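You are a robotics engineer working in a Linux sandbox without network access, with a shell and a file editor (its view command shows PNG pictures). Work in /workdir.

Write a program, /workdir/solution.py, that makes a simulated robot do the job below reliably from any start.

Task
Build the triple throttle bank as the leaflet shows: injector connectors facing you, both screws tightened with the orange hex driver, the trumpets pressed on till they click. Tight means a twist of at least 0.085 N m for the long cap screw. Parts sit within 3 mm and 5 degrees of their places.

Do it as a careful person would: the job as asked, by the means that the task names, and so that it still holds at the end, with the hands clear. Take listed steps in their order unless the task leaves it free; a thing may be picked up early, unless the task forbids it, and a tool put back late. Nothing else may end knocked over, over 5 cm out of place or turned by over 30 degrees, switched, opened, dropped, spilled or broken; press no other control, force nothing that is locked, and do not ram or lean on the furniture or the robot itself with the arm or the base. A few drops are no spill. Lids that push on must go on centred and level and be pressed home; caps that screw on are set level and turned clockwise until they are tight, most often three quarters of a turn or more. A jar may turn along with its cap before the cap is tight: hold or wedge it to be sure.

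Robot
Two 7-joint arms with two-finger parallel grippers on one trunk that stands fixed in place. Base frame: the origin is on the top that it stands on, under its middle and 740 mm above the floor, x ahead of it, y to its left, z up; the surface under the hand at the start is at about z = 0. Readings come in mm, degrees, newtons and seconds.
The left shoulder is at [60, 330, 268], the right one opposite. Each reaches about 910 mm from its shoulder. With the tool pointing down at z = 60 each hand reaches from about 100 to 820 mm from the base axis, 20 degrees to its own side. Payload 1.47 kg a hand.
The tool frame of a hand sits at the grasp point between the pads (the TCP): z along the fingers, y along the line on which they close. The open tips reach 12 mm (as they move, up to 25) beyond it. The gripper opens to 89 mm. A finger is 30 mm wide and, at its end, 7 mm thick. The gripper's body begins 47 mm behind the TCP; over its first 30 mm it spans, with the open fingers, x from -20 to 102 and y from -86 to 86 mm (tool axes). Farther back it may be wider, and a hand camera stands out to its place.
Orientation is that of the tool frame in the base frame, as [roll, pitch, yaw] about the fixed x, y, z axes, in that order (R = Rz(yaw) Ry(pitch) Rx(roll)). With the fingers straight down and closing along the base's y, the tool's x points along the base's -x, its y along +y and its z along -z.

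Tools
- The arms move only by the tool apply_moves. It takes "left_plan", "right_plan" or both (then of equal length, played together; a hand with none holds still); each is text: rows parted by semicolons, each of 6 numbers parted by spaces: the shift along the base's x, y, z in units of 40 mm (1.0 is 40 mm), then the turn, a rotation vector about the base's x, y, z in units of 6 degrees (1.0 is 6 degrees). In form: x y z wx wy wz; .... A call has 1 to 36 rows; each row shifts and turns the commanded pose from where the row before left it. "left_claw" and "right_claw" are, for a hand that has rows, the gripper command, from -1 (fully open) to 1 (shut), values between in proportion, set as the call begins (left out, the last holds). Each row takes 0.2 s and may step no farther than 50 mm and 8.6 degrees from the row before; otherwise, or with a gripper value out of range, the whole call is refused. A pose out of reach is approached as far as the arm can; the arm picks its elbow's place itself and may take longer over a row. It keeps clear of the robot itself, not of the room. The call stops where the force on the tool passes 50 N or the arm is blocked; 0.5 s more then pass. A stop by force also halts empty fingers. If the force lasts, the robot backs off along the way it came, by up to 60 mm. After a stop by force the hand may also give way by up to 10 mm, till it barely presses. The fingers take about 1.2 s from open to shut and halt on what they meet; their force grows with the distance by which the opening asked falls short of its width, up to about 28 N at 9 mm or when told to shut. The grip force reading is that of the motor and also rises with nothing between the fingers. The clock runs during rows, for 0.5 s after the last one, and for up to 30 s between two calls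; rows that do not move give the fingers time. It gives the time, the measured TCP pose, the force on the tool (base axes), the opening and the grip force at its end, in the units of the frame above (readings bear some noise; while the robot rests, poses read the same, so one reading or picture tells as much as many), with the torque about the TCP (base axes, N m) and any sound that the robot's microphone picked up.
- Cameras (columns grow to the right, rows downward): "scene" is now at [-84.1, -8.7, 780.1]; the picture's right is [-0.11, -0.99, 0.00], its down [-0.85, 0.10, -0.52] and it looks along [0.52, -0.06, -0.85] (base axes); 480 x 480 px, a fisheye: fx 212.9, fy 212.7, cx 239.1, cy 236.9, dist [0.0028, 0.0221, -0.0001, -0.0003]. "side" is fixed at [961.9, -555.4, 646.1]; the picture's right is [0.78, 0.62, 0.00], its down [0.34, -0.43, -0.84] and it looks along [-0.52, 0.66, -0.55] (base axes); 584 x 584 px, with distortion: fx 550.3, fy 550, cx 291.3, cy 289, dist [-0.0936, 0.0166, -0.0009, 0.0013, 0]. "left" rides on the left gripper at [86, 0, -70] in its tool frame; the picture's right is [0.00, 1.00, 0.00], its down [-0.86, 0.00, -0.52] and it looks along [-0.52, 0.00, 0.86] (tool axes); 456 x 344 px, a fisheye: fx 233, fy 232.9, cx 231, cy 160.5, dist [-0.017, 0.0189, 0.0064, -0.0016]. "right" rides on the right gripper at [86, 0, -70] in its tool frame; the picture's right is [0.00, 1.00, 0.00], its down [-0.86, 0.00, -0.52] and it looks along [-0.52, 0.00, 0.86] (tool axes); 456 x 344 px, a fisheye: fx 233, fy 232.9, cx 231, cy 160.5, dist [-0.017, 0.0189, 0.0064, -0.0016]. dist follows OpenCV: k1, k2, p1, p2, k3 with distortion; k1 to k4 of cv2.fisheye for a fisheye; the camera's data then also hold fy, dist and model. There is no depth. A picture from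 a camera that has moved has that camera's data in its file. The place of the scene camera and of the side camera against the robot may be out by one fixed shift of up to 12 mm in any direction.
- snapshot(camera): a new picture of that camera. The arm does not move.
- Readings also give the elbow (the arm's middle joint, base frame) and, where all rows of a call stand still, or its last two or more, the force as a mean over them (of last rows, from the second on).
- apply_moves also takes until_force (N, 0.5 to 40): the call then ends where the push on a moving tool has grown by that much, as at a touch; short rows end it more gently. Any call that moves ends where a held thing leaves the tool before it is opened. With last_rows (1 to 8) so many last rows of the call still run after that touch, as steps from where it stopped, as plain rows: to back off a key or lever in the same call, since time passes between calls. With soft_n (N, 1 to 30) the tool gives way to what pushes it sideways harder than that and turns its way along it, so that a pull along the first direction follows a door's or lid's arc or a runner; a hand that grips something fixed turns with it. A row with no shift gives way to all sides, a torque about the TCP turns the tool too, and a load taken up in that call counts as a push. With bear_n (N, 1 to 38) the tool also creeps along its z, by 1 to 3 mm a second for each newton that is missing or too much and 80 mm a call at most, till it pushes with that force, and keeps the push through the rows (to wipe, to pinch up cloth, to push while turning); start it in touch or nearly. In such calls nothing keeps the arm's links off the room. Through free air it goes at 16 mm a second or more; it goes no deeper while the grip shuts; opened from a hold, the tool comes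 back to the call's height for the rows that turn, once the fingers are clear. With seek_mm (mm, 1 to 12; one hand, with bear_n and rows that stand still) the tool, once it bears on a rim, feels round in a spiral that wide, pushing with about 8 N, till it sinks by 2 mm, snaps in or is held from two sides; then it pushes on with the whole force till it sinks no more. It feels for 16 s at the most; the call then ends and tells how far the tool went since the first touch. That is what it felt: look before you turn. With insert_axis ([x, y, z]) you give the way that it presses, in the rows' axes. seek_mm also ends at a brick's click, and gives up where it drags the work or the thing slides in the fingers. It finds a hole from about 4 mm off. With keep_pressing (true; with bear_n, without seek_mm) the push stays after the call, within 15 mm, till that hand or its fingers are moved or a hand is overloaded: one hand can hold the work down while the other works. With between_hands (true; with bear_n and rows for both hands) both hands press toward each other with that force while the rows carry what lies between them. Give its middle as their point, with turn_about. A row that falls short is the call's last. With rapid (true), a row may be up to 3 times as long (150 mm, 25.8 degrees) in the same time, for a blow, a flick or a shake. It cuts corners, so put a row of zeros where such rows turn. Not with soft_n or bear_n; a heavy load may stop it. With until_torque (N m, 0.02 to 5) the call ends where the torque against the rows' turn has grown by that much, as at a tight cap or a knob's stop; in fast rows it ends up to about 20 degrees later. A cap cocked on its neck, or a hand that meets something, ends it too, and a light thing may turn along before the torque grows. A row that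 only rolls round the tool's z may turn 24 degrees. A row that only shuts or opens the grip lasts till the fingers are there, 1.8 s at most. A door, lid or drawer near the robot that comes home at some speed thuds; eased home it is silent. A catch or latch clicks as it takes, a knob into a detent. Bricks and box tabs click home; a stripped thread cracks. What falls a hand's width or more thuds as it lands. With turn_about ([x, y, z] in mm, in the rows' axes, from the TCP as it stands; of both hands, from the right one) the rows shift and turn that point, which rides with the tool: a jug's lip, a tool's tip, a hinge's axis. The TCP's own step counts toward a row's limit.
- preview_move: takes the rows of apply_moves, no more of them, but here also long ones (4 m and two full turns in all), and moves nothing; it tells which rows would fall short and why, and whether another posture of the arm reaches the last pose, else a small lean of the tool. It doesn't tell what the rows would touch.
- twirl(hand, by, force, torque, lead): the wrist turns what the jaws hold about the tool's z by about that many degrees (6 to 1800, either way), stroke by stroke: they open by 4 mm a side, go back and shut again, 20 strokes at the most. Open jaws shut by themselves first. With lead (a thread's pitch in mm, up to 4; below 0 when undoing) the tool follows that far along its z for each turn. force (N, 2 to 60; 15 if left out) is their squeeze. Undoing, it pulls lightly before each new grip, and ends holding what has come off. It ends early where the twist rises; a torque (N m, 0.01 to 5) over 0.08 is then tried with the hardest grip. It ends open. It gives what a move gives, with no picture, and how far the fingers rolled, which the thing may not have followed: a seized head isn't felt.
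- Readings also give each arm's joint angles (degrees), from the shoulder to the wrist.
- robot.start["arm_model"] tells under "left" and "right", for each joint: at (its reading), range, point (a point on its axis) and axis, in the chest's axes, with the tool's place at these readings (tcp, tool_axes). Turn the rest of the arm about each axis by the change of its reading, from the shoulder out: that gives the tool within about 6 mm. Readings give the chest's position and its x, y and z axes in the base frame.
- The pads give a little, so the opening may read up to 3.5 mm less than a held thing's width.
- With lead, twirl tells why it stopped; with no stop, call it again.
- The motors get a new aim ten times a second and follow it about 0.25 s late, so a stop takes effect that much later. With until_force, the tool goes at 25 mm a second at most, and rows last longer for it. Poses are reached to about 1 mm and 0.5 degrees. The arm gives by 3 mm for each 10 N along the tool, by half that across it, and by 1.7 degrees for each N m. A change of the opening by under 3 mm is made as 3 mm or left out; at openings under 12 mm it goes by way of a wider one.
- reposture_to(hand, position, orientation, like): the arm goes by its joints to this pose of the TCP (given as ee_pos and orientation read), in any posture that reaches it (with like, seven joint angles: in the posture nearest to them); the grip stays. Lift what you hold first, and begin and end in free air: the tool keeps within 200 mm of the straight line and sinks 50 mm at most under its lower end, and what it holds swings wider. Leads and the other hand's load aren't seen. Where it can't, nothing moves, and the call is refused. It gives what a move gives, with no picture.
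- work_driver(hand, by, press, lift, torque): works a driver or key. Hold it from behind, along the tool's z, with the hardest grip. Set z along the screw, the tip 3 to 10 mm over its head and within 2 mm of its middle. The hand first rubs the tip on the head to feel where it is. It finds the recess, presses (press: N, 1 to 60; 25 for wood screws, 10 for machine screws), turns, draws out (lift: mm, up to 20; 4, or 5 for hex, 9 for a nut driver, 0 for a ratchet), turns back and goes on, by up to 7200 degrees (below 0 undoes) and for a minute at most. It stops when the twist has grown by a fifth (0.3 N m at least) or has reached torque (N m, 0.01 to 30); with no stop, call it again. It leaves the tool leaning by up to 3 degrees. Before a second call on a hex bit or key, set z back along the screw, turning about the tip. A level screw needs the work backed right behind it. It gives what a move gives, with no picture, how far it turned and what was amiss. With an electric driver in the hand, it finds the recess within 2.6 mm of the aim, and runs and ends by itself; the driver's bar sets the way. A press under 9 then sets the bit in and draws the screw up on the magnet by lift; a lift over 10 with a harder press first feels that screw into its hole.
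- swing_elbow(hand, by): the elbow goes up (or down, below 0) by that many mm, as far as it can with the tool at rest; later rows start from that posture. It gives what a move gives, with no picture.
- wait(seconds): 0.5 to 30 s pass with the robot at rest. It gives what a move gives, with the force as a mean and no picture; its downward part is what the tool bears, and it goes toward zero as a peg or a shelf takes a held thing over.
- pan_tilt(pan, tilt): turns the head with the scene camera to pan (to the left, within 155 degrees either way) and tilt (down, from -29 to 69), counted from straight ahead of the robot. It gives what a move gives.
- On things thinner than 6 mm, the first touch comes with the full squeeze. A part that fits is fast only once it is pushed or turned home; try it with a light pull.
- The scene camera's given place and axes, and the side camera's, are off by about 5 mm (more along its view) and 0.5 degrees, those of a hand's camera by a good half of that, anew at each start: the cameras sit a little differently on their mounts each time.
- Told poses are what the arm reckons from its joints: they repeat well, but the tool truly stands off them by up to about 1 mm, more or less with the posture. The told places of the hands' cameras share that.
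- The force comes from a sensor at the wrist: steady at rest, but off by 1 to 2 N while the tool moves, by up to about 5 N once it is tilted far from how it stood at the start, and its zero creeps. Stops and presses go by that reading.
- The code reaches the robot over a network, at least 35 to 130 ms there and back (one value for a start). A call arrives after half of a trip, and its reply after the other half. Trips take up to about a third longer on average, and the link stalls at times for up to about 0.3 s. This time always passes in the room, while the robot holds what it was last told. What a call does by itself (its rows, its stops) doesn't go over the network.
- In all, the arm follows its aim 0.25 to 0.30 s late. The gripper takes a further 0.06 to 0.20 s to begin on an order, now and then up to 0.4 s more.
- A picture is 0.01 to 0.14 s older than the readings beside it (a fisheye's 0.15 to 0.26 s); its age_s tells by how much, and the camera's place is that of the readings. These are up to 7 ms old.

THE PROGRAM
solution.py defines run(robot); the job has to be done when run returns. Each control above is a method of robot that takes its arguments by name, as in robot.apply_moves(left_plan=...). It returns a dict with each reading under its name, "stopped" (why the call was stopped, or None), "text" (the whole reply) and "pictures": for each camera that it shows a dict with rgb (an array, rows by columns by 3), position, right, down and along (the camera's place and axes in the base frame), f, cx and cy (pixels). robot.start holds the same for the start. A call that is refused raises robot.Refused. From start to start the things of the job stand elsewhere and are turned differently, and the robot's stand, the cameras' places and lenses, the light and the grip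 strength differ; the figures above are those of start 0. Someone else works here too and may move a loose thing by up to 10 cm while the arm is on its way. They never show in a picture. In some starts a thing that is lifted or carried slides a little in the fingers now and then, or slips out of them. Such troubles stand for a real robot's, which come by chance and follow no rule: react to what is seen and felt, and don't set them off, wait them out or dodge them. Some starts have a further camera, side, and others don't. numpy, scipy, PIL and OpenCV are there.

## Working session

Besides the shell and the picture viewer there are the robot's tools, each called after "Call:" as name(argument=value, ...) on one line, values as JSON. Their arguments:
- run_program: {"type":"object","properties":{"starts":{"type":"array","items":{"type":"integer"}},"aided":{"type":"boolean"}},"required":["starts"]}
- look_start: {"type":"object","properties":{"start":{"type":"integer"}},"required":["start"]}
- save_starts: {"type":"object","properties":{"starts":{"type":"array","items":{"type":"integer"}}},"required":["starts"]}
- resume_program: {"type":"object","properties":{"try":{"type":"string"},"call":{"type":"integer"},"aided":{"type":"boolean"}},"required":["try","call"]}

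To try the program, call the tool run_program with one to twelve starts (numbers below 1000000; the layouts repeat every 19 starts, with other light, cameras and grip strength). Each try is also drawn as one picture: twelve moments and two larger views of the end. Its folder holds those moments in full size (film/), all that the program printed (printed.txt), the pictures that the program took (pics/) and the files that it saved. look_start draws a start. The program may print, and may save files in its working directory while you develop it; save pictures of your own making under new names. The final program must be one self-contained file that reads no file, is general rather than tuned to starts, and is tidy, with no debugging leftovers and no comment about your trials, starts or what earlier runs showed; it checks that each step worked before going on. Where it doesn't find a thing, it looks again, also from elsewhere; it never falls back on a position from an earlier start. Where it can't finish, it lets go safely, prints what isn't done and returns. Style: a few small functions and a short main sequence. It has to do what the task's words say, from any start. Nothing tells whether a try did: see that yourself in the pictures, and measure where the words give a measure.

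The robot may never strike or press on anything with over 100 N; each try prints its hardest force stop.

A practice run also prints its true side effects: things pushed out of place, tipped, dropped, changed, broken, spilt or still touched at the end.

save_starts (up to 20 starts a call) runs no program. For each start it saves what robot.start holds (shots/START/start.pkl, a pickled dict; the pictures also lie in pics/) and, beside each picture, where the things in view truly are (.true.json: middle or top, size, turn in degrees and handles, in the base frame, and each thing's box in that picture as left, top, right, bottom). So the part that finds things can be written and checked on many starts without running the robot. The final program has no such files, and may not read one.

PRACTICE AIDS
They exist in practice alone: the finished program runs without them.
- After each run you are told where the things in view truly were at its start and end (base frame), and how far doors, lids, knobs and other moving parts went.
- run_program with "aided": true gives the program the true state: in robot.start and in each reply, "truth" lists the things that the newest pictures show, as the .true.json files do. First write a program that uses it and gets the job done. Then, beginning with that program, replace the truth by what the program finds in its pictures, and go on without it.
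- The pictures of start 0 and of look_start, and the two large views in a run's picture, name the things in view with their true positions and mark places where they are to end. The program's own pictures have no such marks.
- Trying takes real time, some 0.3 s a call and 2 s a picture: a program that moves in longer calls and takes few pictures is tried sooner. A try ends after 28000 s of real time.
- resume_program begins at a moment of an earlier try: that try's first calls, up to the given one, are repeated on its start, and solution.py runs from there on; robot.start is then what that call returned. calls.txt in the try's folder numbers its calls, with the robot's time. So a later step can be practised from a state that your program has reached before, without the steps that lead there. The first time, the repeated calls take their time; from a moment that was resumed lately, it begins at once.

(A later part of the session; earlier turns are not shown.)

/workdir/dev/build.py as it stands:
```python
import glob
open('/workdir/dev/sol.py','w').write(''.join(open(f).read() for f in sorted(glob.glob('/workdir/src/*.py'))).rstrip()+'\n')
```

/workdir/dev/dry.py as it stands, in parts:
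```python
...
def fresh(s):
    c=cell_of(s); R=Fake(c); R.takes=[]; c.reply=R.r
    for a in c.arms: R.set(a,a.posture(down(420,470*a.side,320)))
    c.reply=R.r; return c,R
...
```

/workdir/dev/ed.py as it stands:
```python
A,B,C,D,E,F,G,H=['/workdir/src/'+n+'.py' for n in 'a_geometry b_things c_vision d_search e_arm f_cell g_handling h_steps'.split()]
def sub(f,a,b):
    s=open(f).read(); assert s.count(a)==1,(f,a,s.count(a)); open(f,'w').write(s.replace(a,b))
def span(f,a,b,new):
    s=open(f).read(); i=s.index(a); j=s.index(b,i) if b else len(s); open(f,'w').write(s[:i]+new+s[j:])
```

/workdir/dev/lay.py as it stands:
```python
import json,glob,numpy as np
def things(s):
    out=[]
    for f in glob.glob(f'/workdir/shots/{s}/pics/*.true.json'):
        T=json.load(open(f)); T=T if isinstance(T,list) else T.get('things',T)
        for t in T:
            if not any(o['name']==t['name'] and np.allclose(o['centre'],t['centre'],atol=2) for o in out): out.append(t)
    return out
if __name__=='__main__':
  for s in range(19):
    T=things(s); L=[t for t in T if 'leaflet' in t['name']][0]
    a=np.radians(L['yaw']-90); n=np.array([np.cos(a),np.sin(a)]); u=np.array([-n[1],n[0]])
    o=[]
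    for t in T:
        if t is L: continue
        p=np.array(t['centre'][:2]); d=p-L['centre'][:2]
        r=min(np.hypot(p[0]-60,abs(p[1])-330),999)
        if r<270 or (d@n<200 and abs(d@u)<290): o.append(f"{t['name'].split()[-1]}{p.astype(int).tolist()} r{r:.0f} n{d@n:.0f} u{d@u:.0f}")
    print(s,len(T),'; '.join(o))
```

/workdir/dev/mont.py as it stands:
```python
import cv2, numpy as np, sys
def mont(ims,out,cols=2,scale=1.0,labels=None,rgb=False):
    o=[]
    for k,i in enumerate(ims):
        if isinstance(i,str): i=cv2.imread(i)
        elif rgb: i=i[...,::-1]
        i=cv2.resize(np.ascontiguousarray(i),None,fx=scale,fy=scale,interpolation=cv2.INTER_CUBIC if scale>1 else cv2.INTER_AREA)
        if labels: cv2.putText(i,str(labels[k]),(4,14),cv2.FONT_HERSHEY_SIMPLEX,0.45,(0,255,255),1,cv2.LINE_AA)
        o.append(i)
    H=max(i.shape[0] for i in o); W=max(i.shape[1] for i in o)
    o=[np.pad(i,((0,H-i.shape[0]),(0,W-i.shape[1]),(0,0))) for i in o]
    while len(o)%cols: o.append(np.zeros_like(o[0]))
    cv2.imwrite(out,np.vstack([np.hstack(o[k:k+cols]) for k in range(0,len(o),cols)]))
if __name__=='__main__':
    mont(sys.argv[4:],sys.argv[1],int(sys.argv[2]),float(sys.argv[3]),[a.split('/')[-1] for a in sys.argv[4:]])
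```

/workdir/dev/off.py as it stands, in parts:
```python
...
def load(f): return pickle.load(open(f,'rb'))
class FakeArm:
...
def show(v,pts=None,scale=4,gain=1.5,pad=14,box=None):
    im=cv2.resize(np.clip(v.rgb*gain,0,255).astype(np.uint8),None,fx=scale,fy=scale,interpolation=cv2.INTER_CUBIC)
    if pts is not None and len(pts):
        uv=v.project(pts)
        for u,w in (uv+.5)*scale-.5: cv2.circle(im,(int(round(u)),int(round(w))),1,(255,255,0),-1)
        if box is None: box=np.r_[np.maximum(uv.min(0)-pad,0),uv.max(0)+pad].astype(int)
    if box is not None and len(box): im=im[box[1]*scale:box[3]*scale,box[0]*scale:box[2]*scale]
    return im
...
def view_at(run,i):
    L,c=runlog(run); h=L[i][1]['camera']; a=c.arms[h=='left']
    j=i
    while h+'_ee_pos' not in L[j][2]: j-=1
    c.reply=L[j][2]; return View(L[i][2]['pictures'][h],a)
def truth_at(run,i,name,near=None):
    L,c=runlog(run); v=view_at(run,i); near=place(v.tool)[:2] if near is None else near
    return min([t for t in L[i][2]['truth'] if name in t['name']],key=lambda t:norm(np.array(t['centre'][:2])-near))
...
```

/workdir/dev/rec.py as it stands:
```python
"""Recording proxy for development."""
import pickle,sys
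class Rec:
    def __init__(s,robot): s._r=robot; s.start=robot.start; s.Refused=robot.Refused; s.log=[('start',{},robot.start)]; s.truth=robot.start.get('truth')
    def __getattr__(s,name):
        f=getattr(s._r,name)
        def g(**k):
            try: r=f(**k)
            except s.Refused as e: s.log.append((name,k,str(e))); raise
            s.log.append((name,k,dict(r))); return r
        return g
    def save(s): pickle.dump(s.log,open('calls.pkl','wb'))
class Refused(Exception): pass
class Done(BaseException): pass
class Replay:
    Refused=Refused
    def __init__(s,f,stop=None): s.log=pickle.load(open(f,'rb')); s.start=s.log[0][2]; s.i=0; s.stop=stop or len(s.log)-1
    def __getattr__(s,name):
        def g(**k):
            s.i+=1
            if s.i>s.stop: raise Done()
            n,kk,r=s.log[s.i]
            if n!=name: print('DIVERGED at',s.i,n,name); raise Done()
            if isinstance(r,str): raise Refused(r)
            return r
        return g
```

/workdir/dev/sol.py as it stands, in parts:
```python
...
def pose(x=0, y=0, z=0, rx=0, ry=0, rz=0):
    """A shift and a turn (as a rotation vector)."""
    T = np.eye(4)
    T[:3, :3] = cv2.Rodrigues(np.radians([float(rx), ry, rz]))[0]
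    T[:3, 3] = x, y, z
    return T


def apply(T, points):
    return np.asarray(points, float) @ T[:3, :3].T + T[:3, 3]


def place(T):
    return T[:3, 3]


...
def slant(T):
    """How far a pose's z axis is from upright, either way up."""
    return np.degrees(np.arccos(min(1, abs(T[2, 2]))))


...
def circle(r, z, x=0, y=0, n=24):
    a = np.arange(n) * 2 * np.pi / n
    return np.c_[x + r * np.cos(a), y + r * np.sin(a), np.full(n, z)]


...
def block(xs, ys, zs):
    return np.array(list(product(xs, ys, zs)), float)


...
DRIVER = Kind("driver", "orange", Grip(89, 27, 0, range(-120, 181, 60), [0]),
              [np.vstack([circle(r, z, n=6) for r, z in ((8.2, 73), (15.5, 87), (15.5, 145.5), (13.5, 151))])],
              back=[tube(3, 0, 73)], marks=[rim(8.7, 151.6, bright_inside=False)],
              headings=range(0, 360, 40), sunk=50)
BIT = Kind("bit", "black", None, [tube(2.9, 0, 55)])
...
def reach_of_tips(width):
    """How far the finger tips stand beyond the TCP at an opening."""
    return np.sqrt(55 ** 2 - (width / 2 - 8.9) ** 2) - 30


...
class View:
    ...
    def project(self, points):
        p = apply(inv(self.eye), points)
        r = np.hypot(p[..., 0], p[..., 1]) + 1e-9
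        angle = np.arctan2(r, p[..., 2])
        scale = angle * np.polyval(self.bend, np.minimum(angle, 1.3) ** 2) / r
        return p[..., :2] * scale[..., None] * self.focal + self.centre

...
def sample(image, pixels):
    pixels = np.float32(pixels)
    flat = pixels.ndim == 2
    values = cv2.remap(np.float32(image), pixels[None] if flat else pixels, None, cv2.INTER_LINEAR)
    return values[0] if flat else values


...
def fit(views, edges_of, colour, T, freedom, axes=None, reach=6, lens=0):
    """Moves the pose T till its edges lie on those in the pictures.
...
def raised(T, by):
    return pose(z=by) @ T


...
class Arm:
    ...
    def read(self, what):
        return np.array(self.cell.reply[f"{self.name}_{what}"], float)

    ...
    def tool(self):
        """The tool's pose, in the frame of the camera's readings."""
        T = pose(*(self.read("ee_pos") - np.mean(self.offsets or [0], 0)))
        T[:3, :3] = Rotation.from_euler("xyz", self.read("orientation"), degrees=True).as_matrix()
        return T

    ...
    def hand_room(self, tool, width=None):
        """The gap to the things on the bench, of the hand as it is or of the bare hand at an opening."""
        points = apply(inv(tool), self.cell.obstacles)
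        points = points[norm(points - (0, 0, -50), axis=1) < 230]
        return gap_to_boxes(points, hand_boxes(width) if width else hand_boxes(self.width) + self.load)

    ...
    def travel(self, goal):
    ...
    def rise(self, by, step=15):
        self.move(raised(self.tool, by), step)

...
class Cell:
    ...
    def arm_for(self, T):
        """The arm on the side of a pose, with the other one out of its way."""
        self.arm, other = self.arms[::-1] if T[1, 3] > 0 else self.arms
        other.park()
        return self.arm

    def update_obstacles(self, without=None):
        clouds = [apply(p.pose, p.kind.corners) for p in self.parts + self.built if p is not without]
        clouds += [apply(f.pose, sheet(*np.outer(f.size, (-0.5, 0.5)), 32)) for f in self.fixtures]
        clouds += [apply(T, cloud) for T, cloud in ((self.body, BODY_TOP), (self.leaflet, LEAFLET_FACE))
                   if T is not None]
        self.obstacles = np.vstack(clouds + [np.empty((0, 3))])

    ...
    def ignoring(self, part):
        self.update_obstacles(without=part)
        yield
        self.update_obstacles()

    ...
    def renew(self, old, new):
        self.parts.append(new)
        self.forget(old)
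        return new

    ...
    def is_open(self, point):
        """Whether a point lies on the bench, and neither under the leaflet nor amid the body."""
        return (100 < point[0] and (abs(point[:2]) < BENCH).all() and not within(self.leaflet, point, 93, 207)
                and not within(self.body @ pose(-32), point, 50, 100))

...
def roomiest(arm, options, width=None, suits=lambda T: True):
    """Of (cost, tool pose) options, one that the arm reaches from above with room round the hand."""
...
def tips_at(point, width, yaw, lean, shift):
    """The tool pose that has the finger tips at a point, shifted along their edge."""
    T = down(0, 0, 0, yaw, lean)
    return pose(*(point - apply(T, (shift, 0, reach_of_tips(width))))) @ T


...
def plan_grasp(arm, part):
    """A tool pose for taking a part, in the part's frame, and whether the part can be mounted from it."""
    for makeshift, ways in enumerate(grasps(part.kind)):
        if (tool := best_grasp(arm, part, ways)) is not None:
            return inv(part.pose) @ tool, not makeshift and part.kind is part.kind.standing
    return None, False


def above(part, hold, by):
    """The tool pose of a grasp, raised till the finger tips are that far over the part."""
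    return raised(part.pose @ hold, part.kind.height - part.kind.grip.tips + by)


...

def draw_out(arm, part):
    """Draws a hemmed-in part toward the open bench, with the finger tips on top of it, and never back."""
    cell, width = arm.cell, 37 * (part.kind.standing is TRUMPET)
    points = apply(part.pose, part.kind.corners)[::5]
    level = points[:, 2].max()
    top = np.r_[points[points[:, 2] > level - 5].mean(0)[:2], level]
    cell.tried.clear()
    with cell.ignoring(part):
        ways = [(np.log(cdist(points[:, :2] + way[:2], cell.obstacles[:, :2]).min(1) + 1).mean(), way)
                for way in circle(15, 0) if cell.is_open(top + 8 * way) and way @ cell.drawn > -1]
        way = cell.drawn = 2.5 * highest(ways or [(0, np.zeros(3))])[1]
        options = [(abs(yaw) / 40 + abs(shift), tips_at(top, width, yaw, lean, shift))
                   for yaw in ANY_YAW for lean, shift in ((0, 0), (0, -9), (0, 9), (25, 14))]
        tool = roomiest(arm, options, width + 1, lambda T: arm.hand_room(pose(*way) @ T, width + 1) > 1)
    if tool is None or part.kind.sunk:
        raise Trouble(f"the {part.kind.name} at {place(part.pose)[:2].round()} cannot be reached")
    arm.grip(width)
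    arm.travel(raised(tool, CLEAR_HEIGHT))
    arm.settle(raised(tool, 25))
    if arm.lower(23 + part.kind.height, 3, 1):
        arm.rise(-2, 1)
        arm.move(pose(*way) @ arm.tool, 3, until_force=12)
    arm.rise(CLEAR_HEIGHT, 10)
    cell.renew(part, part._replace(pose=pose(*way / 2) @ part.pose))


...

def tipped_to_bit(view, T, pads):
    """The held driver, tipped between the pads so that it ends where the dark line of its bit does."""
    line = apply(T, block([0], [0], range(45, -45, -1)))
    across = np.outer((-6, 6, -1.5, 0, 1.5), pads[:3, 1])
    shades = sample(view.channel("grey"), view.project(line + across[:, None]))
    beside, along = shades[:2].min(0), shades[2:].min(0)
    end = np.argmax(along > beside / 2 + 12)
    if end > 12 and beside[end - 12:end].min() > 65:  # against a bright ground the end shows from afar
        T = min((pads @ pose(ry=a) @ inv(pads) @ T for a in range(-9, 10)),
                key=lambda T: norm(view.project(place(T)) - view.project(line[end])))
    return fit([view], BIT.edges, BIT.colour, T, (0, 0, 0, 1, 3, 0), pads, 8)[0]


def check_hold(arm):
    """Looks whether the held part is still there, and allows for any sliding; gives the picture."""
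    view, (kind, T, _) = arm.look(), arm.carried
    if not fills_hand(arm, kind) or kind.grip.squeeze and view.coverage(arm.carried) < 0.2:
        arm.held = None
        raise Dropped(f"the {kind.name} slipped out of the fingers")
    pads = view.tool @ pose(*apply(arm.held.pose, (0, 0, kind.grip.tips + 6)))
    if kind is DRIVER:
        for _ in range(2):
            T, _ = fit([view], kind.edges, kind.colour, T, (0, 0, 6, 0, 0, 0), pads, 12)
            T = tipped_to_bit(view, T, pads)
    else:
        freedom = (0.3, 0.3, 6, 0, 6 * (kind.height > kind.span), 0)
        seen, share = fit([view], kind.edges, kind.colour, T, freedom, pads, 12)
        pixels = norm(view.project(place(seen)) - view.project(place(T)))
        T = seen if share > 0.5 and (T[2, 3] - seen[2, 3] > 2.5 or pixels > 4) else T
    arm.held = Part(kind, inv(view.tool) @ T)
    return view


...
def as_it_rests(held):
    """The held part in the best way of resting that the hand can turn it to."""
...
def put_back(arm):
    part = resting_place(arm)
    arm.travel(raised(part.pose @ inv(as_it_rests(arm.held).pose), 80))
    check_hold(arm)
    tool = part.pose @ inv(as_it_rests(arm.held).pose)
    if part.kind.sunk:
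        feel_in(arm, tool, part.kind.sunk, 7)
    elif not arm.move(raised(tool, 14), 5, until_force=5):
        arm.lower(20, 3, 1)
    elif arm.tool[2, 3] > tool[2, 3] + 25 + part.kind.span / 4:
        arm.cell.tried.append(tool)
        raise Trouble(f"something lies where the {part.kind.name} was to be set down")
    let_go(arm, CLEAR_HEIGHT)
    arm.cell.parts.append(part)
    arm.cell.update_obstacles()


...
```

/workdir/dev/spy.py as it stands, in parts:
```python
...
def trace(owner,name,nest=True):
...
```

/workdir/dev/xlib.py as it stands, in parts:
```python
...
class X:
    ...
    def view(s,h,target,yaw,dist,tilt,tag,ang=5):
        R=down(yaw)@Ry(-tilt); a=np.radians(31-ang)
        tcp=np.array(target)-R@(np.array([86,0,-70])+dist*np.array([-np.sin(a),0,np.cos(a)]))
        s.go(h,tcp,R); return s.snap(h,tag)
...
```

```bash
cd /workdir/dev; grep -n "HELD driver\|SLIDE \(orange\|black\)\|feel_in.* 50 7\|let_go.* 85\|PRINT\|< twist\|TRUE driver" ../runs/052_start43/trace.txt | sed 's/  */ /g' | cut -c1-120 | tail -62
```

```text
953: SLIDE black [ 0.1 -0. 0. ] tilt 0.1 s0.75
971:< twist 0.24
978: #621 HELD driver err(tool) [ 0.2 1.2 -1.1] tilt 1 dyaw 151 w 26.8
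979: SLIDE orange [-0. 0. -1.5] tilt -0.0 s1.00
980: SLIDE black [-5.8 0.1 -0.2] tilt -3.5 s0.72
981: SLIDE orange [0. 0. 1.5] tilt 0.0 s1.00
982: SLIDE black [-2. 0. -0.2] tilt -1.2 s0.71
985:PRINT Trouble: the driver has slid askew in the fingers.
993: #625 HELD driver err(tool) [ 1.8 0.1 -1. ] tilt 4 dyaw 151 w 26.8
994: SLIDE orange [ 0. -0. 0.6] tilt 0.0 s1.00
995: SLIDE black [-2.5 -0.7 -0.1] tilt -1.5 s0.74
996: SLIDE orange [ 0. -0. -1.3] tilt 0.0 s1.00
997: SLIDE black [-2.7 -0. -0.1] tilt -1.7 s0.70
999: > feel_in left [569.0 326.0 117.2 h-29.1 t2.2] 50 7
1006: > let_go left 85
1012: #636 look TRUE driver [570.0, 325.0, 80.0] y91.0 t0
1023: #640 look TRUE driver [570.0, 325.0, 80.0] y91.0 t0
1030: #647 look TRUE driver [570.0, 325.0, 80.0] y91.0 t0
1036: #651 look TRUE driver [570.0, 325.0, 80.0] y91.0 t0
1045: #657 HELD driver err(tool) [ 0.6 -0.2 -0.3] tilt 0 dyaw -90 w 26.8
1046: SLIDE orange [-0. -0. 0.1] tilt -0.0 s1.00
1047: SLIDE black [-0.9 -0.9 -0. ] tilt -0.5 s0.71
1048: SLIDE orange [-0. -0. 0.2] tilt -0.0 s1.00
1049: SLIDE black [-0. -0. -0.] tilt -0.0 s0.73
1071: #675 HELD driver err(tool) [-0.3 0.6 -1.8] tilt 1 dyaw -90 w 26.8
1072: SLIDE orange [-0. 0. -1.] tilt -0.0 s1.00
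1073: SLIDE black [-5.5 0.9 -0.2] tilt -3.3 s0.76
1074: SLIDE orange [ 0. -0. 1.3] tilt 0.0 s1.00
1075: SLIDE black [-2. 0. -0.2] tilt -1.2 s0.73
1078:PRINT Trouble: the driver has slid askew in the fingers.
1085: #678 HELD driver err(tool) [ 0.9 0.6 -1.6] tilt 3 dyaw -90 w 26.8
1086: SLIDE orange [ 0. -0. 0.4] tilt 0.0 s0.86
1087: SLIDE black [-2.8 -0.5 0.1] tilt -1.7 s0.83
1088: SLIDE orange [-0. -0. -3.3] tilt -0.0 s1.00
1089: SLIDE black [-1.8 -0. 0.1] tilt -1.1 s0.76
1091: > feel_in left [570.9 326.3 116.0 h30.1 t3.1] 50 7
1244:PRINT Trouble: the driver does not go in.
1252: #831 HELD driver err(tool) [-2.1 0.9 0.4] tilt 5 dyaw -90 w 26.8
1253: SLIDE orange [-0. -0. -0.9] tilt -0.0 s0.95
1254: SLIDE black [-7.6 0.4 0.1] tilt -4.6 s0.81
1255: SLIDE orange [-0. -0. 1.9] tilt -0.0 s0.95
1256: SLIDE black [-0.7 -0. -0. ] tilt -0.4 s0.70
1258: > feel_in left [569.5 325.4 117.1 h30.1 t2.0] 50 7
1263: > let_go left 85
1269: #840 look TRUE driver [568.0, 325.0, 80.0] y90.0 t2
1282: #844 look TRUE driver [568.0, 325.0, 80.0] y90.0 t2
1289: #851 look TRUE driver [568.0, 325.0, 80.0] y90.0 t2
1298: #858 look TRUE driver [568.0, 325.0, 80.0] y91.0 t2
1308: #865 HELD driver err(tool) [ 0.8 0.9 -0.8] tilt 2 dyaw 29 w 26.8
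1309: SLIDE orange [ 0. 0. -0.] tilt -0.0 s1.00
1310: SLIDE black [ 1.9 -1.2 -0. ] tilt 1.2 s0.75
1311: SLIDE orange [-0. 0. -0.5] tilt -0.0 s1.00
1312: SLIDE black [ 0.2 0. -0. ] tilt 0.1 s0.75
1326:< twist 0.25
1335: #880 HELD driver err(tool) [1.1 1.1 0.1] tilt 1 dyaw 30 w 26.8
1336: SLIDE orange [-0. 0. 0.1] tilt -0.0 s0.89
1337: SLIDE black [-1.9 1.3 0.1] tilt -1.1 s0.75
1338: SLIDE orange [-0. 0. 0.1] tilt -0.0 s0.95
1339: SLIDE black [-1.7 0. 0. ] tilt -1.0 s0.75
1341: > feel_in left [563.8 326.2 117.3 h-29.1 t1.2] 50 7
1353: > let_go left 85
1615: > let_go left 85
```

```bash
cd /workdir/dev; cat > drv2.py <<'E'
from off import *
import re
cases=[]
for f in sorted(glob.glob('/workdir/runs/0*/trace.txt')):
    run=f.split('/')[-2]
    if run[:3] not in ('049','050','052'): continue
    for i in map(int,re.findall(r'> check_hold.*\n\s*#(\d+) HELD driver',open(f).read())):
        v=view_at(run,i); t=truth_at(run,i,'driver')
        if v.arm.width>20 and t['tilt']<20 and slant(v.tool)<15:
            a=FakeArm(); a.lens_fix=v.arm.lens_fix; v.arm=a; cases.append((run,i,v,t))
pickle.dump(cases,open('drvcases.pkl','wb')); print(len(cases))
E
python3 drv2.py; cat > drv3.py <<'E'
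from off import *
cases=load('drvcases.pkl'); ims=[]
want=[('052_start43',621),('052_start43',675),('052_start41',696),('052_start41',706),('050_start37',879),('050_start29',637),('049_start31',570),('050_start36',684),('050_start35',705),('049_start32',757)]
for run,i,v,t in cases:
    if (run,i) not in want: continue
    T=v.tool@pose(z=reach_of_tips(27)+89,rx=180); pads=v.tool@pose(z=reach_of_tips(27)-6)
    line=apply(T,block([0],[0],range(30,-40,-4)))
    print(run,i)
    for y in (-6,0): print('  R',sample(v.rgb[...,0],v.project(line+y*pads[:3,1])).round().astype(int))
    for _ in range(2):
        T,_=fit([v],DRIVER.edges,'orange',T,(0,0,6,0,0,0),pads,12); T=tipped_to_bit(v,T,pads)
    ims.append(show(v,apply(T,circle(2.9,0,n=6)),scale=7,gain=2.2,box=[213,105,241,175]))
cv2.imwrite('/workdir/my/t47.png',np.hstack(ims)[...,::-1])
E
python3 drv3.py
```

```text
98
049_start31 570
  R [106 104 103 103  90  96  71  73  74  74  83  94  73  43  34  31  31  35]
  R [ 7  7  6  8  9 10 12 12 22 51 81 98 74 42 31 31 33 35]
049_start32 757
  R [95 91 91 96 98 79 65 67 68 71 87 99 76 44 33 31 32 32]
  R [ 9  9 11  9 10 12 14 16 29 59 85 98 77 43 35 32 31 33]
050_start29 637
  R [97 71 81 76 77 77 78 89 99 67 31 28 37 44 48 50 50 51]
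  R [ 7  6  7  8  8  9  9 11 25 38 28 30 40 45 47 47 45 50]
050_start35 705
  R [95 94 95 96 88 71 61 65 69 70 74 84 85 65 42 32 32 34]
  R [12 14 13 12 14 15 18 30 53 66 71 80 81 61 38 30 32 34]
050_start36 684
  R [ 82 102  99  98  93  85  83  72  74  75  76  82  94  90  62  39  33  35]
  R [ 6  7  7  7  7  8  8 10 20 46 69 81 95 90 61 39 33 35]
050_start37 879
  R [89 99 97 97 94 93 79 69 68 70 74 78 67 45 34 36 41 45]
  R [ 7  8  8 10 10 12 11 13 13 14 15 16 14 12 13 22 34 42]
052_start41 696
  R [108 102  93  92  73  81  74  70  72  71  77  92  89  56  33  30  35  40]
  R [ 8 10 13  9  9 10 14 18 42 68 79 96 91 55 35 34 42 46]
052_start41 706
  R [96 97 75 69 70 72 75 73 79 94 83 50 38 38 41 42 45 47]
  R [ 8  8  9 10 12 12 13 22 56 91 82 48 38 40 43 44 43 45]
052_start43 621
  R [109 108 107 103  95  82  73  76  77  79  87  96  82  53  36  34  38  41]
  R [10 10 11 12 12 15 24 46 67 76 85 92 79 52 38 36 38 40]
052_start43 675
  R [104 102 101  98  96  86  75  76  77  79  90  98  84  56  39  38  41  43]
  R [ 9 10 12 11 12 16 21 44 67 77 88 95 82 53 37 36 39 43]
```

View /workdir/my/t47.png

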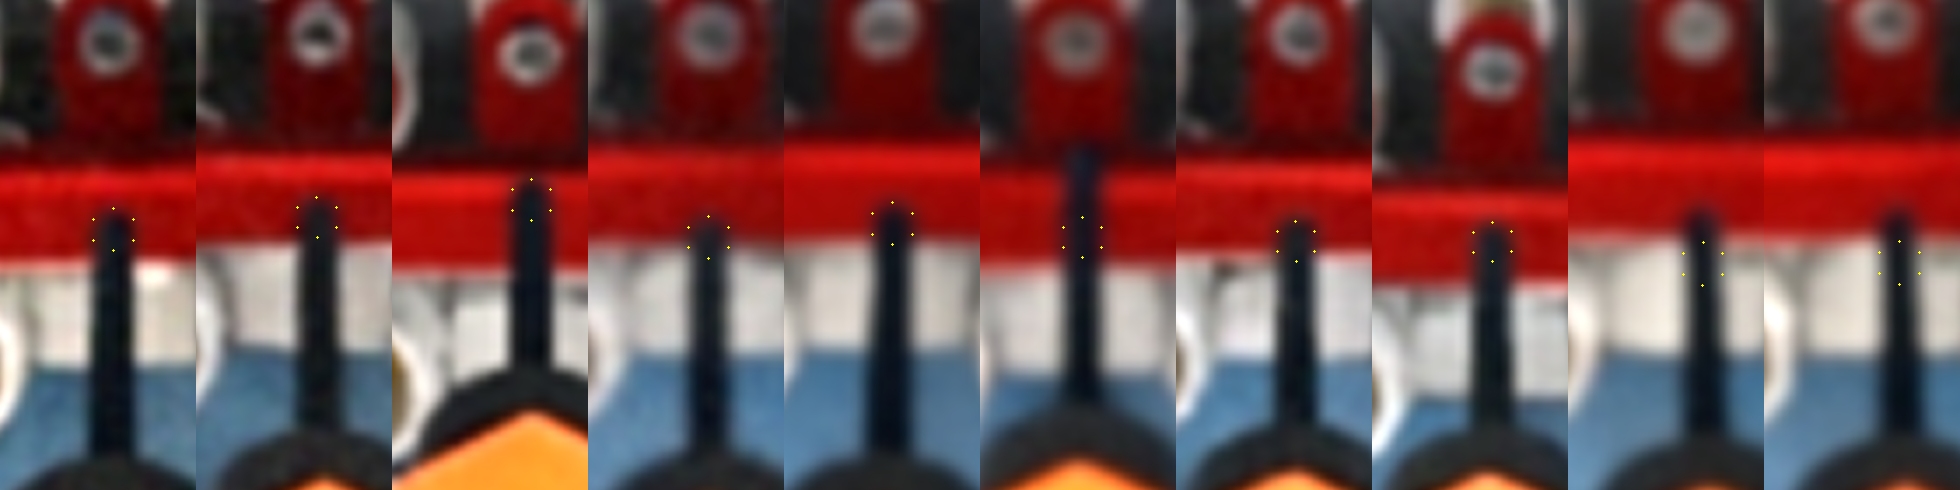

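```bash
cd /workdir/dev; cp sol.py /tmp/sol_old.py; cat > e1.py <<'E'
from ed import *
span(G,'def tipped_to_bit','def check_hold','''def tipped_to_bit(view, T, pads):
    """The held driver, tipped between the pads so that it ends where the dark line of its bit does."""
    def off_end(T):
        return norm(view.project(place(T) + 2.4 * pads[:3, 0]) - view.project(line[end]))

    T = fit([view], BIT.edges, BIT.colour, T, (0, 0, 0, 1, 0, 0), pads, 4)[0]
    line = apply(T, block([0], [0], np.arange(40, -45, -0.5)))
    across = np.outer((-6, 6, -1, 0, 1), pads[:3, 1])
    red = sample(view.rgb[..., 0], view.project(line + across[:, None]))
    beside, along = red[:2].min(0), red[2:].min(0)
    ends = np.flatnonzero(along > np.maximum((np.median(along[:40]) + beside) / 2, 20))
    if len(ends) == 0 or beside[end := ends[0]] < 26:  # the ground behind it is too dark
        return T
    return min((pads @ pose(ry=a) @ inv(pads) @ T for a in np.arange(-12, 12, 0.2)), key=off_end)


''')
E
python3 e1.py; cat > drv3.py <<'E'
from off import *
import importlib.util
sp=importlib.util.spec_from_file_location('old','/tmp/sol_old.py'); old=importlib.util.module_from_spec(sp); sp.loader.exec_module(old)
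cases=load('drvcases.pkl'); last=None; ims=[]
for run,i,v,t in cases:
    res=[]
    for f in (old.tipped_to_bit,tipped_to_bit):
        T=v.tool@pose(z=reach_of_tips(27)+89,rx=180); pads=v.tool@pose(z=reach_of_tips(27)-6)
        for _ in range(2):
            T,_=fit([v],DRIVER.edges,'orange',T,(0,0,6,0,0,0),pads,12); T=f(v,T,pads)
        H=inv(v.tool)@T; res.append(f'{H[0,3]:.1f},{H[1,3]:.1f}')
    ims.append(show(v,apply(T,circle(2.9,0,n=6)),scale=4,gain=2.2,box=[217,108,238,160]))
    if run!=last: print('\n'+run,end=' '); last=run
    print(f"{'s' if v.tool[2,3]<235 else 'r'}{i}[{' '.join(res)}]",end=' ')
ims+=[ims[0]*0]*(-len(ims)%25)
cv2.imwrite('/workdir/my/t48.png',np.vstack([np.hstack(ims[k:k+25]) for k in range(0,len(ims),25)])[...,::-1])
E
python3 drv3.py
```

```text
049_start27 r765[0.0,0.6 -0.3,0.6] r785[-1.9,0.1 -1.7,0.2] s810[-3.7,-0.5 -3.9,-0.5] 
049_start28 r583[-0.1,-0.5 -0.7,-0.5] r607[-4.2,0.2 -4.0,0.2] r619[-4.0,-0.1 -4.6,-0.1] r628[-6.1,-0.0 -5.3,-0.1] s631[-5.4,0.4 -4.9,0.5] r662[0.2,-0.6 -0.7,-0.6] s685[-1.0,-0.5 -1.0,-0.5] 
049_start30 r795[-0.1,0.1 -0.3,0.1] r809[-2.0,0.1 -2.4,0.1] r824[-5.0,0.2 -4.3,0.2] r842[-5.3,-0.1 -5.3,-0.0] s866[-9.4,0.1 -9.8,0.1] 
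049_start31 r570[-0.5,0.3 -0.7,0.3] r592[-1.8,-0.5 -2.0,-0.6] s619[-4.8,-0.0 -4.6,-0.0] 
049_start32 r757[-0.7,-0.3 -0.7,-0.3] r778[-2.7,0.2 -2.4,0.2] r797[-7.2,0.2 -7.7,0.2] s800[-7.3,0.0 -7.4,0.0] r833[-0.8,0.1 -0.3,0.1] s847[0.1,-0.0 0.3,-0.0] 
050_start29 r603[-0.0,0.0 -0.3,0.1] r624[-4.4,-0.3 -4.0,-0.3] r637[-5.9,0.0 -5.1,-0.0] s641[-5.4,0.0 -5.5,0.0] r674[-1.9,0.1 -1.4,0.1] r691[-2.9,-0.1 -3.4,-0.1] s709[-3.3,-0.5 -3.0,-0.5] 
050_start33 r634[-0.1,0.6 -0.0,0.6] r656[-2.6,-0.3 -2.6,-0.3] r666[-3.1,-0.6 -3.3,-0.6] s689[-4.7,0.4 -4.3,0.4] 
050_start35 r684[0.9,-0.1 -0.7,-0.2] r705[-2.6,-0.5 -2.6,-0.5] s708[3.6,-0.7 3.0,-0.5] r800[2.9,0.7 2.4,0.6] s822[-0.0,-0.4 -1.7,-0.3] 
050_start36 r684[-0.1,-0.3 -0.0,-0.3] r697[-0.3,-0.4 -0.7,-0.4] r710[-1.0,-0.1 -2.1,-0.1] r724[-4.1,-0.7 -2.5,-0.7] r740[-5.4,-0.5 -3.8,-0.4] s744[-3.8,-0.3 -3.5,-0.2] r772[-0.6,-0.5 -0.7,-0.5] s791[-1.5,-0.6 -1.3,-0.6] 
050_start37 r865[-0.3,-0.3 -0.7,-0.3] r879[-6.0,-0.7 5.9,-0.6] s885[8.8,-0.1 7.8,-0.1] s1042[11.4,-0.3 10.4,-0.2] s1174[4.9,-0.1 4.8,-0.1] s1320[5.6,0.2 5.3,0.2] r1349[-0.6,0.1 -1.0,0.1] r1362[-0.7,-0.1 -1.3,-0.1] r1377[-1.7,0.2 -2.0,0.2] s1391[-2.0,0.3 -2.7,0.3] 
052_start38 r585[-0.6,-1.2 -0.3,-1.2] r595[-5.2,0.3 -4.6,0.3] r608[-5.2,-0.2 -5.6,-0.2] s614[-5.5,-0.2 -5.3,-0.2] r645[2.2,-0.3 1.0,-0.4] r663[0.6,0.1 0.7,0.1] r672[0.0,-0.4 0.3,-0.4] r684[-0.9,-0.4 -0.7,-0.4] s706[-0.7,-0.5 -0.7,-0.4] 
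052_start40 r739[-0.1,0.1 -0.3,0.1] r753[-2.1,-0.1 -2.6,-0.1] r769[-2.6,0.1 -2.6,0.1] r780[-3.8,-0.3 -3.4,-0.3] r790[-3.6,-0.2 -3.7,-0.2] s811[-6.1,0.2 -6.7,0.2] 
052_start41 r679[-0.4,-0.3 -0.3,-0.3] r696[-4.9,-0.3 -4.2,-0.3] r706[-4.7,-0.4 -4.9,-0.4] s715[-5.5,-0.4 -4.9,-0.4] r752[0.3,0.7 0.0,0.7] r767[-1.1,0.1 -1.3,0.1] r778[-2.8,-0.4 -2.6,-0.4] r796[-6.4,-0.4 -5.8,-0.4] s799[-6.3,-0.1 -5.8,-0.1] r850[2.7,0.7 2.7,0.7] s864[2.8,0.0 2.4,0.0] 
052_start42 r511[-0.7,-0.6 -0.7,-0.6] r523[0.5,0.1 -1.0,0.0] r543[-1.7,0.1 -1.3,0.1] s564[-4.0,-0.2 -3.6,-0.2] 
052_start43 r590[-1.1,0.2 -1.0,0.2] r602[-0.4,-0.2 -1.7,-0.2] r621[-8.3,-0.1 -3.3,-0.1] s625[4.7,-0.7 -2.9,-0.7] r657[-1.4,-0.8 -1.0,-0.8] r675[-8.3,0.1 -3.3,0.1] s678[5.1,-0.3 4.3,-0.2] s831[-3.4,-0.1 -4.9,0.0] r865[3.1,-1.3 2.1,-1.2] s880[2.9,0.0 2.1,0.1] 
```

View /workdir/my/t48.png

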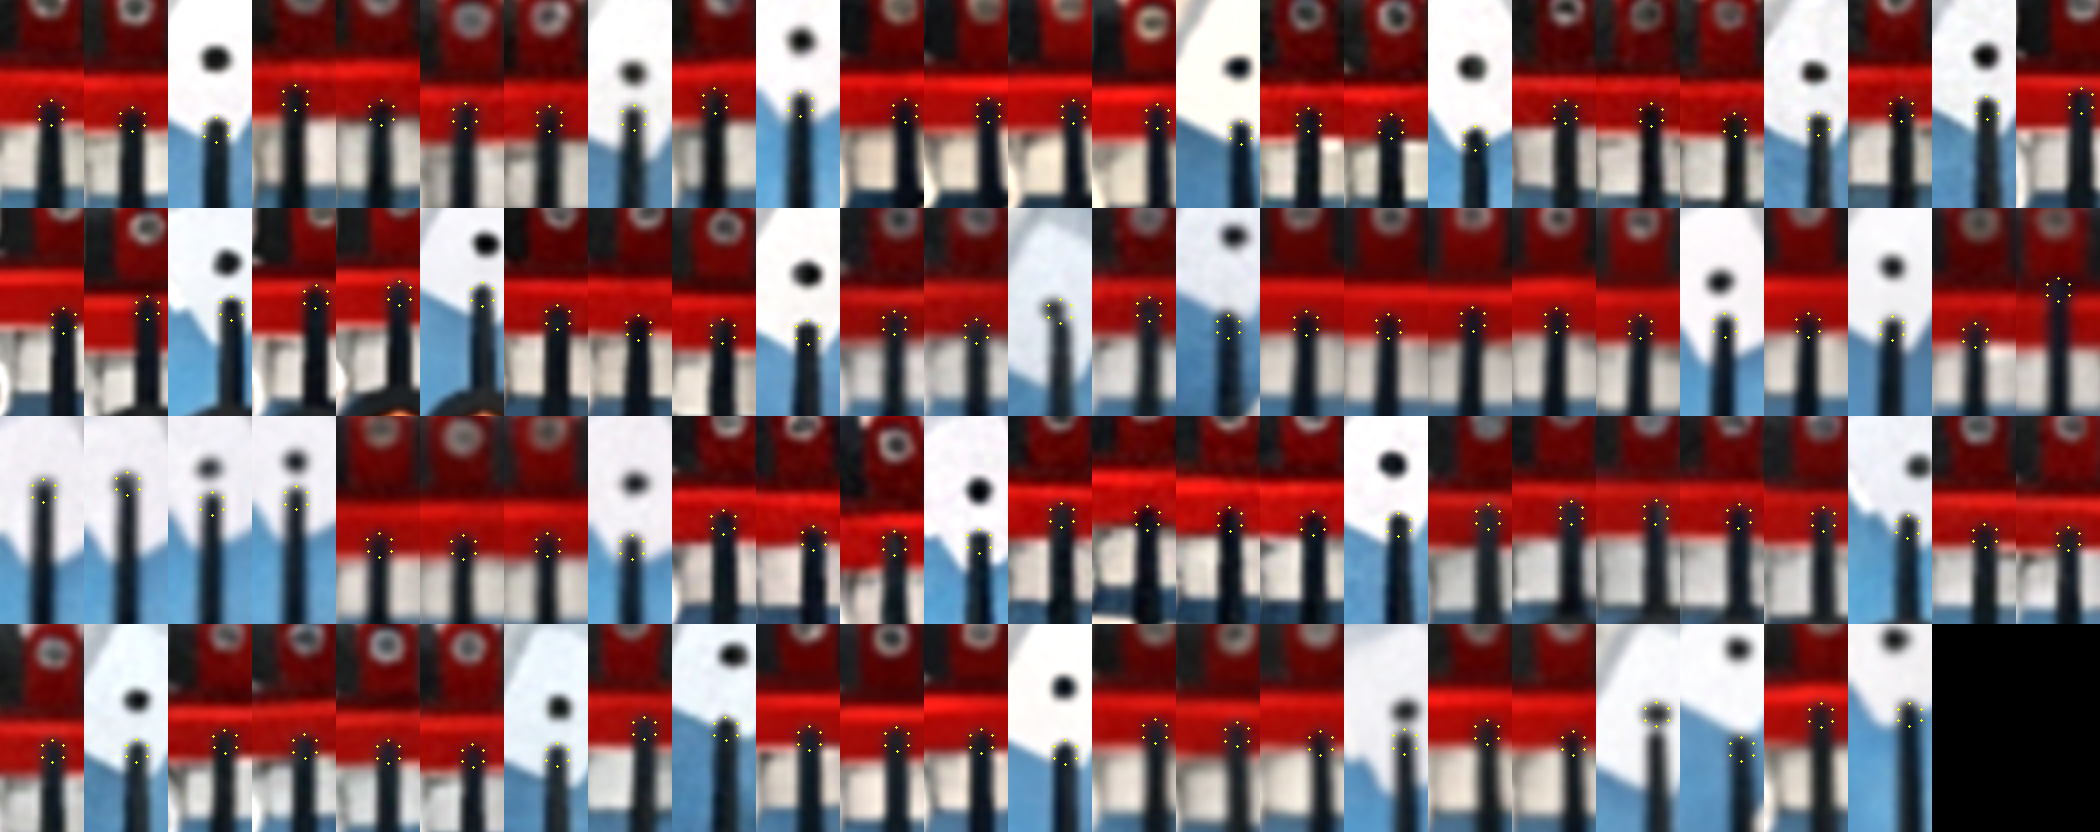

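```bash
cd /workdir/dev; cat > e1.py <<'E'
from ed import *
sub(G,'place(T) + 2.4 * pads[:3, 0]','place(T) + 2 * pads[:3, 0]')
sub(G,'arm.travel(raised(part.pose @ inv(as_it_rests(arm.held).pose), 80))','arm.travel(raised(part.pose @ inv(as_it_rests(arm.held).pose), 80 + part.kind.sunk / 2))')
span(G,'def draw_out','    if tool is None or part.kind.sunk','''def draw_out(arm, part):
    """Draws a hemmed-in part toward the open bench, with the finger tips on top of it, and never back."""
    def openness(way):
        gaps = cdist(points[:, :2] + way[:2], cell.obstacles[:, :2]).min(1)
        return np.log(gaps + 1).mean() + 6 * np.log(min(norm((top + way - arm.points0[1])[:2]), 300))

    cell, width = arm.cell, 37 * (part.kind.standing is TRUMPET)
    points = apply(part.pose, part.kind.corners)[::5]
    level = points[:, 2].max()
    top = np.r_[points[points[:, 2] > level - 5].mean(0)[:2], level]
    cell.tried.clear()
    with cell.ignoring(part):
        ways = [way for way in circle(15, 0) if cell.is_open(top + 8 * way) and way @ cell.drawn > -1]
        way = cell.drawn = 2.5 * max(ways, key=openness, default=np.zeros(3))
        options = [(abs(yaw) / 40 + abs(shift) + lean / 5, tips_at(top, width, yaw, lean, shift))
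                   for yaw in ANY_YAW for lean, shift in ((0, 0), (0, -9), (0, 9), (25, 14), (42, 15))]
        tool = roomiest(arm, options, width + 1, lambda T: arm.hand_room(pose(*way) @ T, width + 1) > 1)
''')
E
python3 e1.py; cat > shoulder.py <<'E'
"""Fallen parts near the shoulders: simulate plan_grasp/draw_out kinematically."""
from dry import *
sol.Arm.lower=lambda a,*k: (a.rise(-25),True)[1]
rng=np.random.default_rng(int(sys.argv[1])); res=[]
for n in range(int(sys.argv[2])):
    s=int(rng.integers(19)); c,R=fresh(s)
    kind=[INJECTOR.fallen[0],SEAL.fallen[0],SPACER.fallen[0],TRUMPET.fallen[0],SEAL,SPACER][n%6]
    side=1 if kind.standing is TRUMPET else -1
    while True:
        r,a=rng.uniform(115,260),rng.uniform(-60,60); T=pose(60,330*side,rz=a)@pose(r)@pose(rz=rng.uniform(-180,180))
        P=apply(T,kind.corners)
        if cdist(P[:,:2],c.obstacles[c.obstacles[:,2]<60][:,:2]).min()>5 and c.is_open(place(T)): break
    p=Part(kind,T); c.parts.append(p); c.update_obstacles(); arm=c.arm_for(T); log=[]
    try:
        for k in range(8):
            hold,_=plan_grasp(arm,p)
            if hold is not None: arm.travel(above(p,hold,60)); log.append('ok'); break
            draw_out(arm,p); p=c.renew(c.parts[-1],p._replace(pose=pose(*c.drawn)@p.pose)); log.append(place(p.pose)[:2].astype(int).tolist())
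    except Trouble as e: log.append('!!! '+str(e)[-40:])
    if len(log)>1 or log[0]!='ok': print(s,kind.name,f'r{r:.0f} a{a:.0f}',place(T)[:2].astype(int),log,flush=True)
E
timeout 280 python3 shoulder.py 1 40 > /tmp/s1.txt 2>&1 & timeout 280 python3 shoulder.py 2 40 > /tmp/s2.txt 2>&1; wait; cat /tmp/s1.txt /tmp/s2.txt | cut -c1-200
```

```text
Traceback (most recent call last):
  File "/workdir/dev/shoulder.py", line 18, in <module>
    draw_out(arm,p); p=c.renew(c.parts[-1],p._replace(pose=pose(*c.drawn)@p.pose)); log.append(place(p.pose)[:2].astype(int).tolist())
    ~~~~~~~~^^^^^^^
  File "/workdir/dev/sol.py", line 1058, in draw_out
    arm.grip(width)
    ~~~~~~~~^^^^^^^
  File "/workdir/dev/sol.py", line 700, in grip
    self.cell.call("apply_moves", **{f"{self.name}_plan": "0 0 0 0 0 0", f"{self.name}_claw": claw})
    ~~~~~~~~~~~~~~^^^^^^^^^^^^^^^^^^^^^^^^^^^^^^^^^^^^^^^^^^^^^^^^^^^^^^^^^^^^^^^^^^^^^^^^^^^^^^^^^^
  File "/workdir/dev/sol.py", line 767, in call
    self.reply = getattr(self.robot, control)(**arguments)
                 ~~~~~~~~~~~~~~~~~~~~~~~~~~~~^^^^^^^^^^^^^
  File "/workdir/dev/dry.py", line 16, in apply_moves
    w=44.5*(1-k[a.name+'_claw']); s.r[a.name+'_width']=w if w>0 else s.width; return s.r
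                                                                     ^^^^^^^
AttributeError: 'Fake' object has no attribute 'width'
Traceback (most recent call last):
  File "/workdir/dev/shoulder.py", line 18, in <module>
    draw_out(arm,p); p=c.renew(c.parts[-1],p._replace(pose=pose(*c.drawn)@p.pose)); log.append(place(p.pose)[:2].astype(int).tolist())
    ~~~~~~~~^^^^^^^
  File "/workdir/dev/sol.py", line 1058, in draw_out
    arm.grip(width)
    ~~~~~~~~^^^^^^^
  File "/workdir/dev/sol.py", line 700, in grip
    self.cell.call("apply_moves", **{f"{self.name}_plan": "0 0 0 0 0 0", f"{self.name}_claw": claw})
    ~~~~~~~~~~~~~~^^^^^^^^^^^^^^^^^^^^^^^^^^^^^^^^^^^^^^^^^^^^^^^^^^^^^^^^^^^^^^^^^^^^^^^^^^^^^^^^^^
  File "/workdir/dev/sol.py", line 767, in call
    self.reply = getattr(self.robot, control)(**arguments)
                 ~~~~~~~~~~~~~~~~~~~~~~~~~~~~^^^^^^^^^^^^^
  File "/workdir/dev/dry.py", line 16, in apply_moves
    w=44.5*(1-k[a.name+'_claw']); s.r[a.name+'_width']=w if w>0 else s.width; return s.r
                                                                     ^^^^^^^
AttributeError: 'Fake' object has no attribute 'width'
```

```bash
cd /workdir/dev; sed -i 's/s=int(rng.integers(19)); c,R=fresh(s)/s=int(rng.integers(19)); c,R=fresh(s); R.width=0/' shoulder.py; timeout 400 python3 shoulder.py 1 40 > /tmp/s1.txt 2>&1 & timeout 400 python3 shoulder.py 2 40 > /tmp/s2.txt 2>&1; wait; cat /tmp/s1.txt /tmp/s2.txt | cut -c1-200
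```

```text
9 fallen seal r160 a-9 [ 218 -355] [[250, -374], [283, -393], 'ok']
7 fallen trumpet r159 a-6 [218 314] [[254, 324], [290, 333], 'ok']
18 fallen seal r138 a56 [ 136 -214] [[169, -196], [206, -196], [244, -196], [280, -205], 'ok']
2 fallen trumpet r182 a-53 [170 185] [[208, 185], [244, 195], [281, 195], [319, 195], 'ok']
0 fallen trumpet r232 a56 [190 521] [[223, 540], 'ok']
9 spacer r119 a21 [ 170 -287] ['!!! pacer at [ 171. -288.] cannot be reached']
15 fallen seal r226 a-35 [ 246 -458] [[265, -491], 'ok']
1 fallen trumpet r161 a23 [208 392] [[234, 419], [261, 445], [287, 472], '!!! hand has no free way to [288. 471. 140.]']
13 fallen seal r194 a-36 [ 215 -445] [[234, -477], 'ok']
1 fallen spacer r152 a-51 [ 155 -448] [[174, -481], [192, -513], [219, -540], [251, -558], '!!! d has no free way to [ 252. -559.  100.]']
14 fallen trumpet r149 a41 [172 427] [[191, 459], 'ok']
13 fallen spacer r117 a-1 [ 177 -331] [[209, -350], 'ok']
12 fallen spacer r176 a16 [ 229 -281] [[261, -262], [294, -281], 'ok']
0 fallen trumpet r236 a-14 [289 273] [[325, 283], [325, 320], 'ok']
3 fallen injector r118 a40 [ 150 -254] [[186, -244], [224, -244], [261, -244], 'ok']
2 fallen seal r195 a-55 [ 172 -490] [[190, -522], [223, -541], 'ok']
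9 fallen spacer r229 a-58 [ 179 -524] [[206, -551], [242, -561], '!!! d has no free way to [ 240. -564.  104.]']
17 fallen trumpet r116 a39 [150 403] [[176, 430], [203, 456], [229, 483], [248, 515], [280, 534], '!!! hand has no free way to [279. 525. 138.]']
1 spacer r122 a-13 [ 178 -357] ['!!! pacer at [ 179. -358.] cannot be reached']
14 fallen injector r116 a-42 [ 145 -407] [[172, -434], [198, -461], [225, -487], 'ok']
0 fallen spacer r145 a8 [ 204 -310] [[240, -320], [272, -339], 'ok']
5 fallen trumpet r124 a-38 [158 253] [[194, 244], [230, 234], [266, 224], [304, 224], 'ok']
2 seal r123 a57 [ 126 -226] [[126, -189], 'ok']
0 fallen injector r121 a46 [ 144 -242] ['!!! ector at [ 144. -243.] cannot be reached']
10 fallen spacer r130 a-60 [ 125 -442] [[135, -478], [154, -511], '!!! d has no free way to [ 153. -525.  128.]']
5 fallen trumpet r183 a38 [203 442] [[229, 469], '!!! hand has no free way to [229. 465. 140.]']
2 seal r137 a-13 [ 193 -361] ['!!! d has no free way to [ 199. -360.  100.]']
7 fallen injector r154 a-29 [ 194 -404] [[221, -430], 'ok']
18 fallen seal r158 a18 [ 209 -280] [[236, -254], 'ok']
0 fallen spacer r190 a21 [ 237 -260] [[274, -260], [274, -298], 'ok']
15 seal r143 a-52 [ 148 -443] [[166, -475], 'ok']
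13 fallen injector r149 a-51 [ 154 -445] [[163, -482], 'ok']
13 fallen seal r121 a24 [ 170 -280] ['!!!  seal at [ 171. -281.] cannot be reached']
9 fallen trumpet r166 a-37 [192 229] [[228, 219], [265, 210], [302, 210], 'ok']
```

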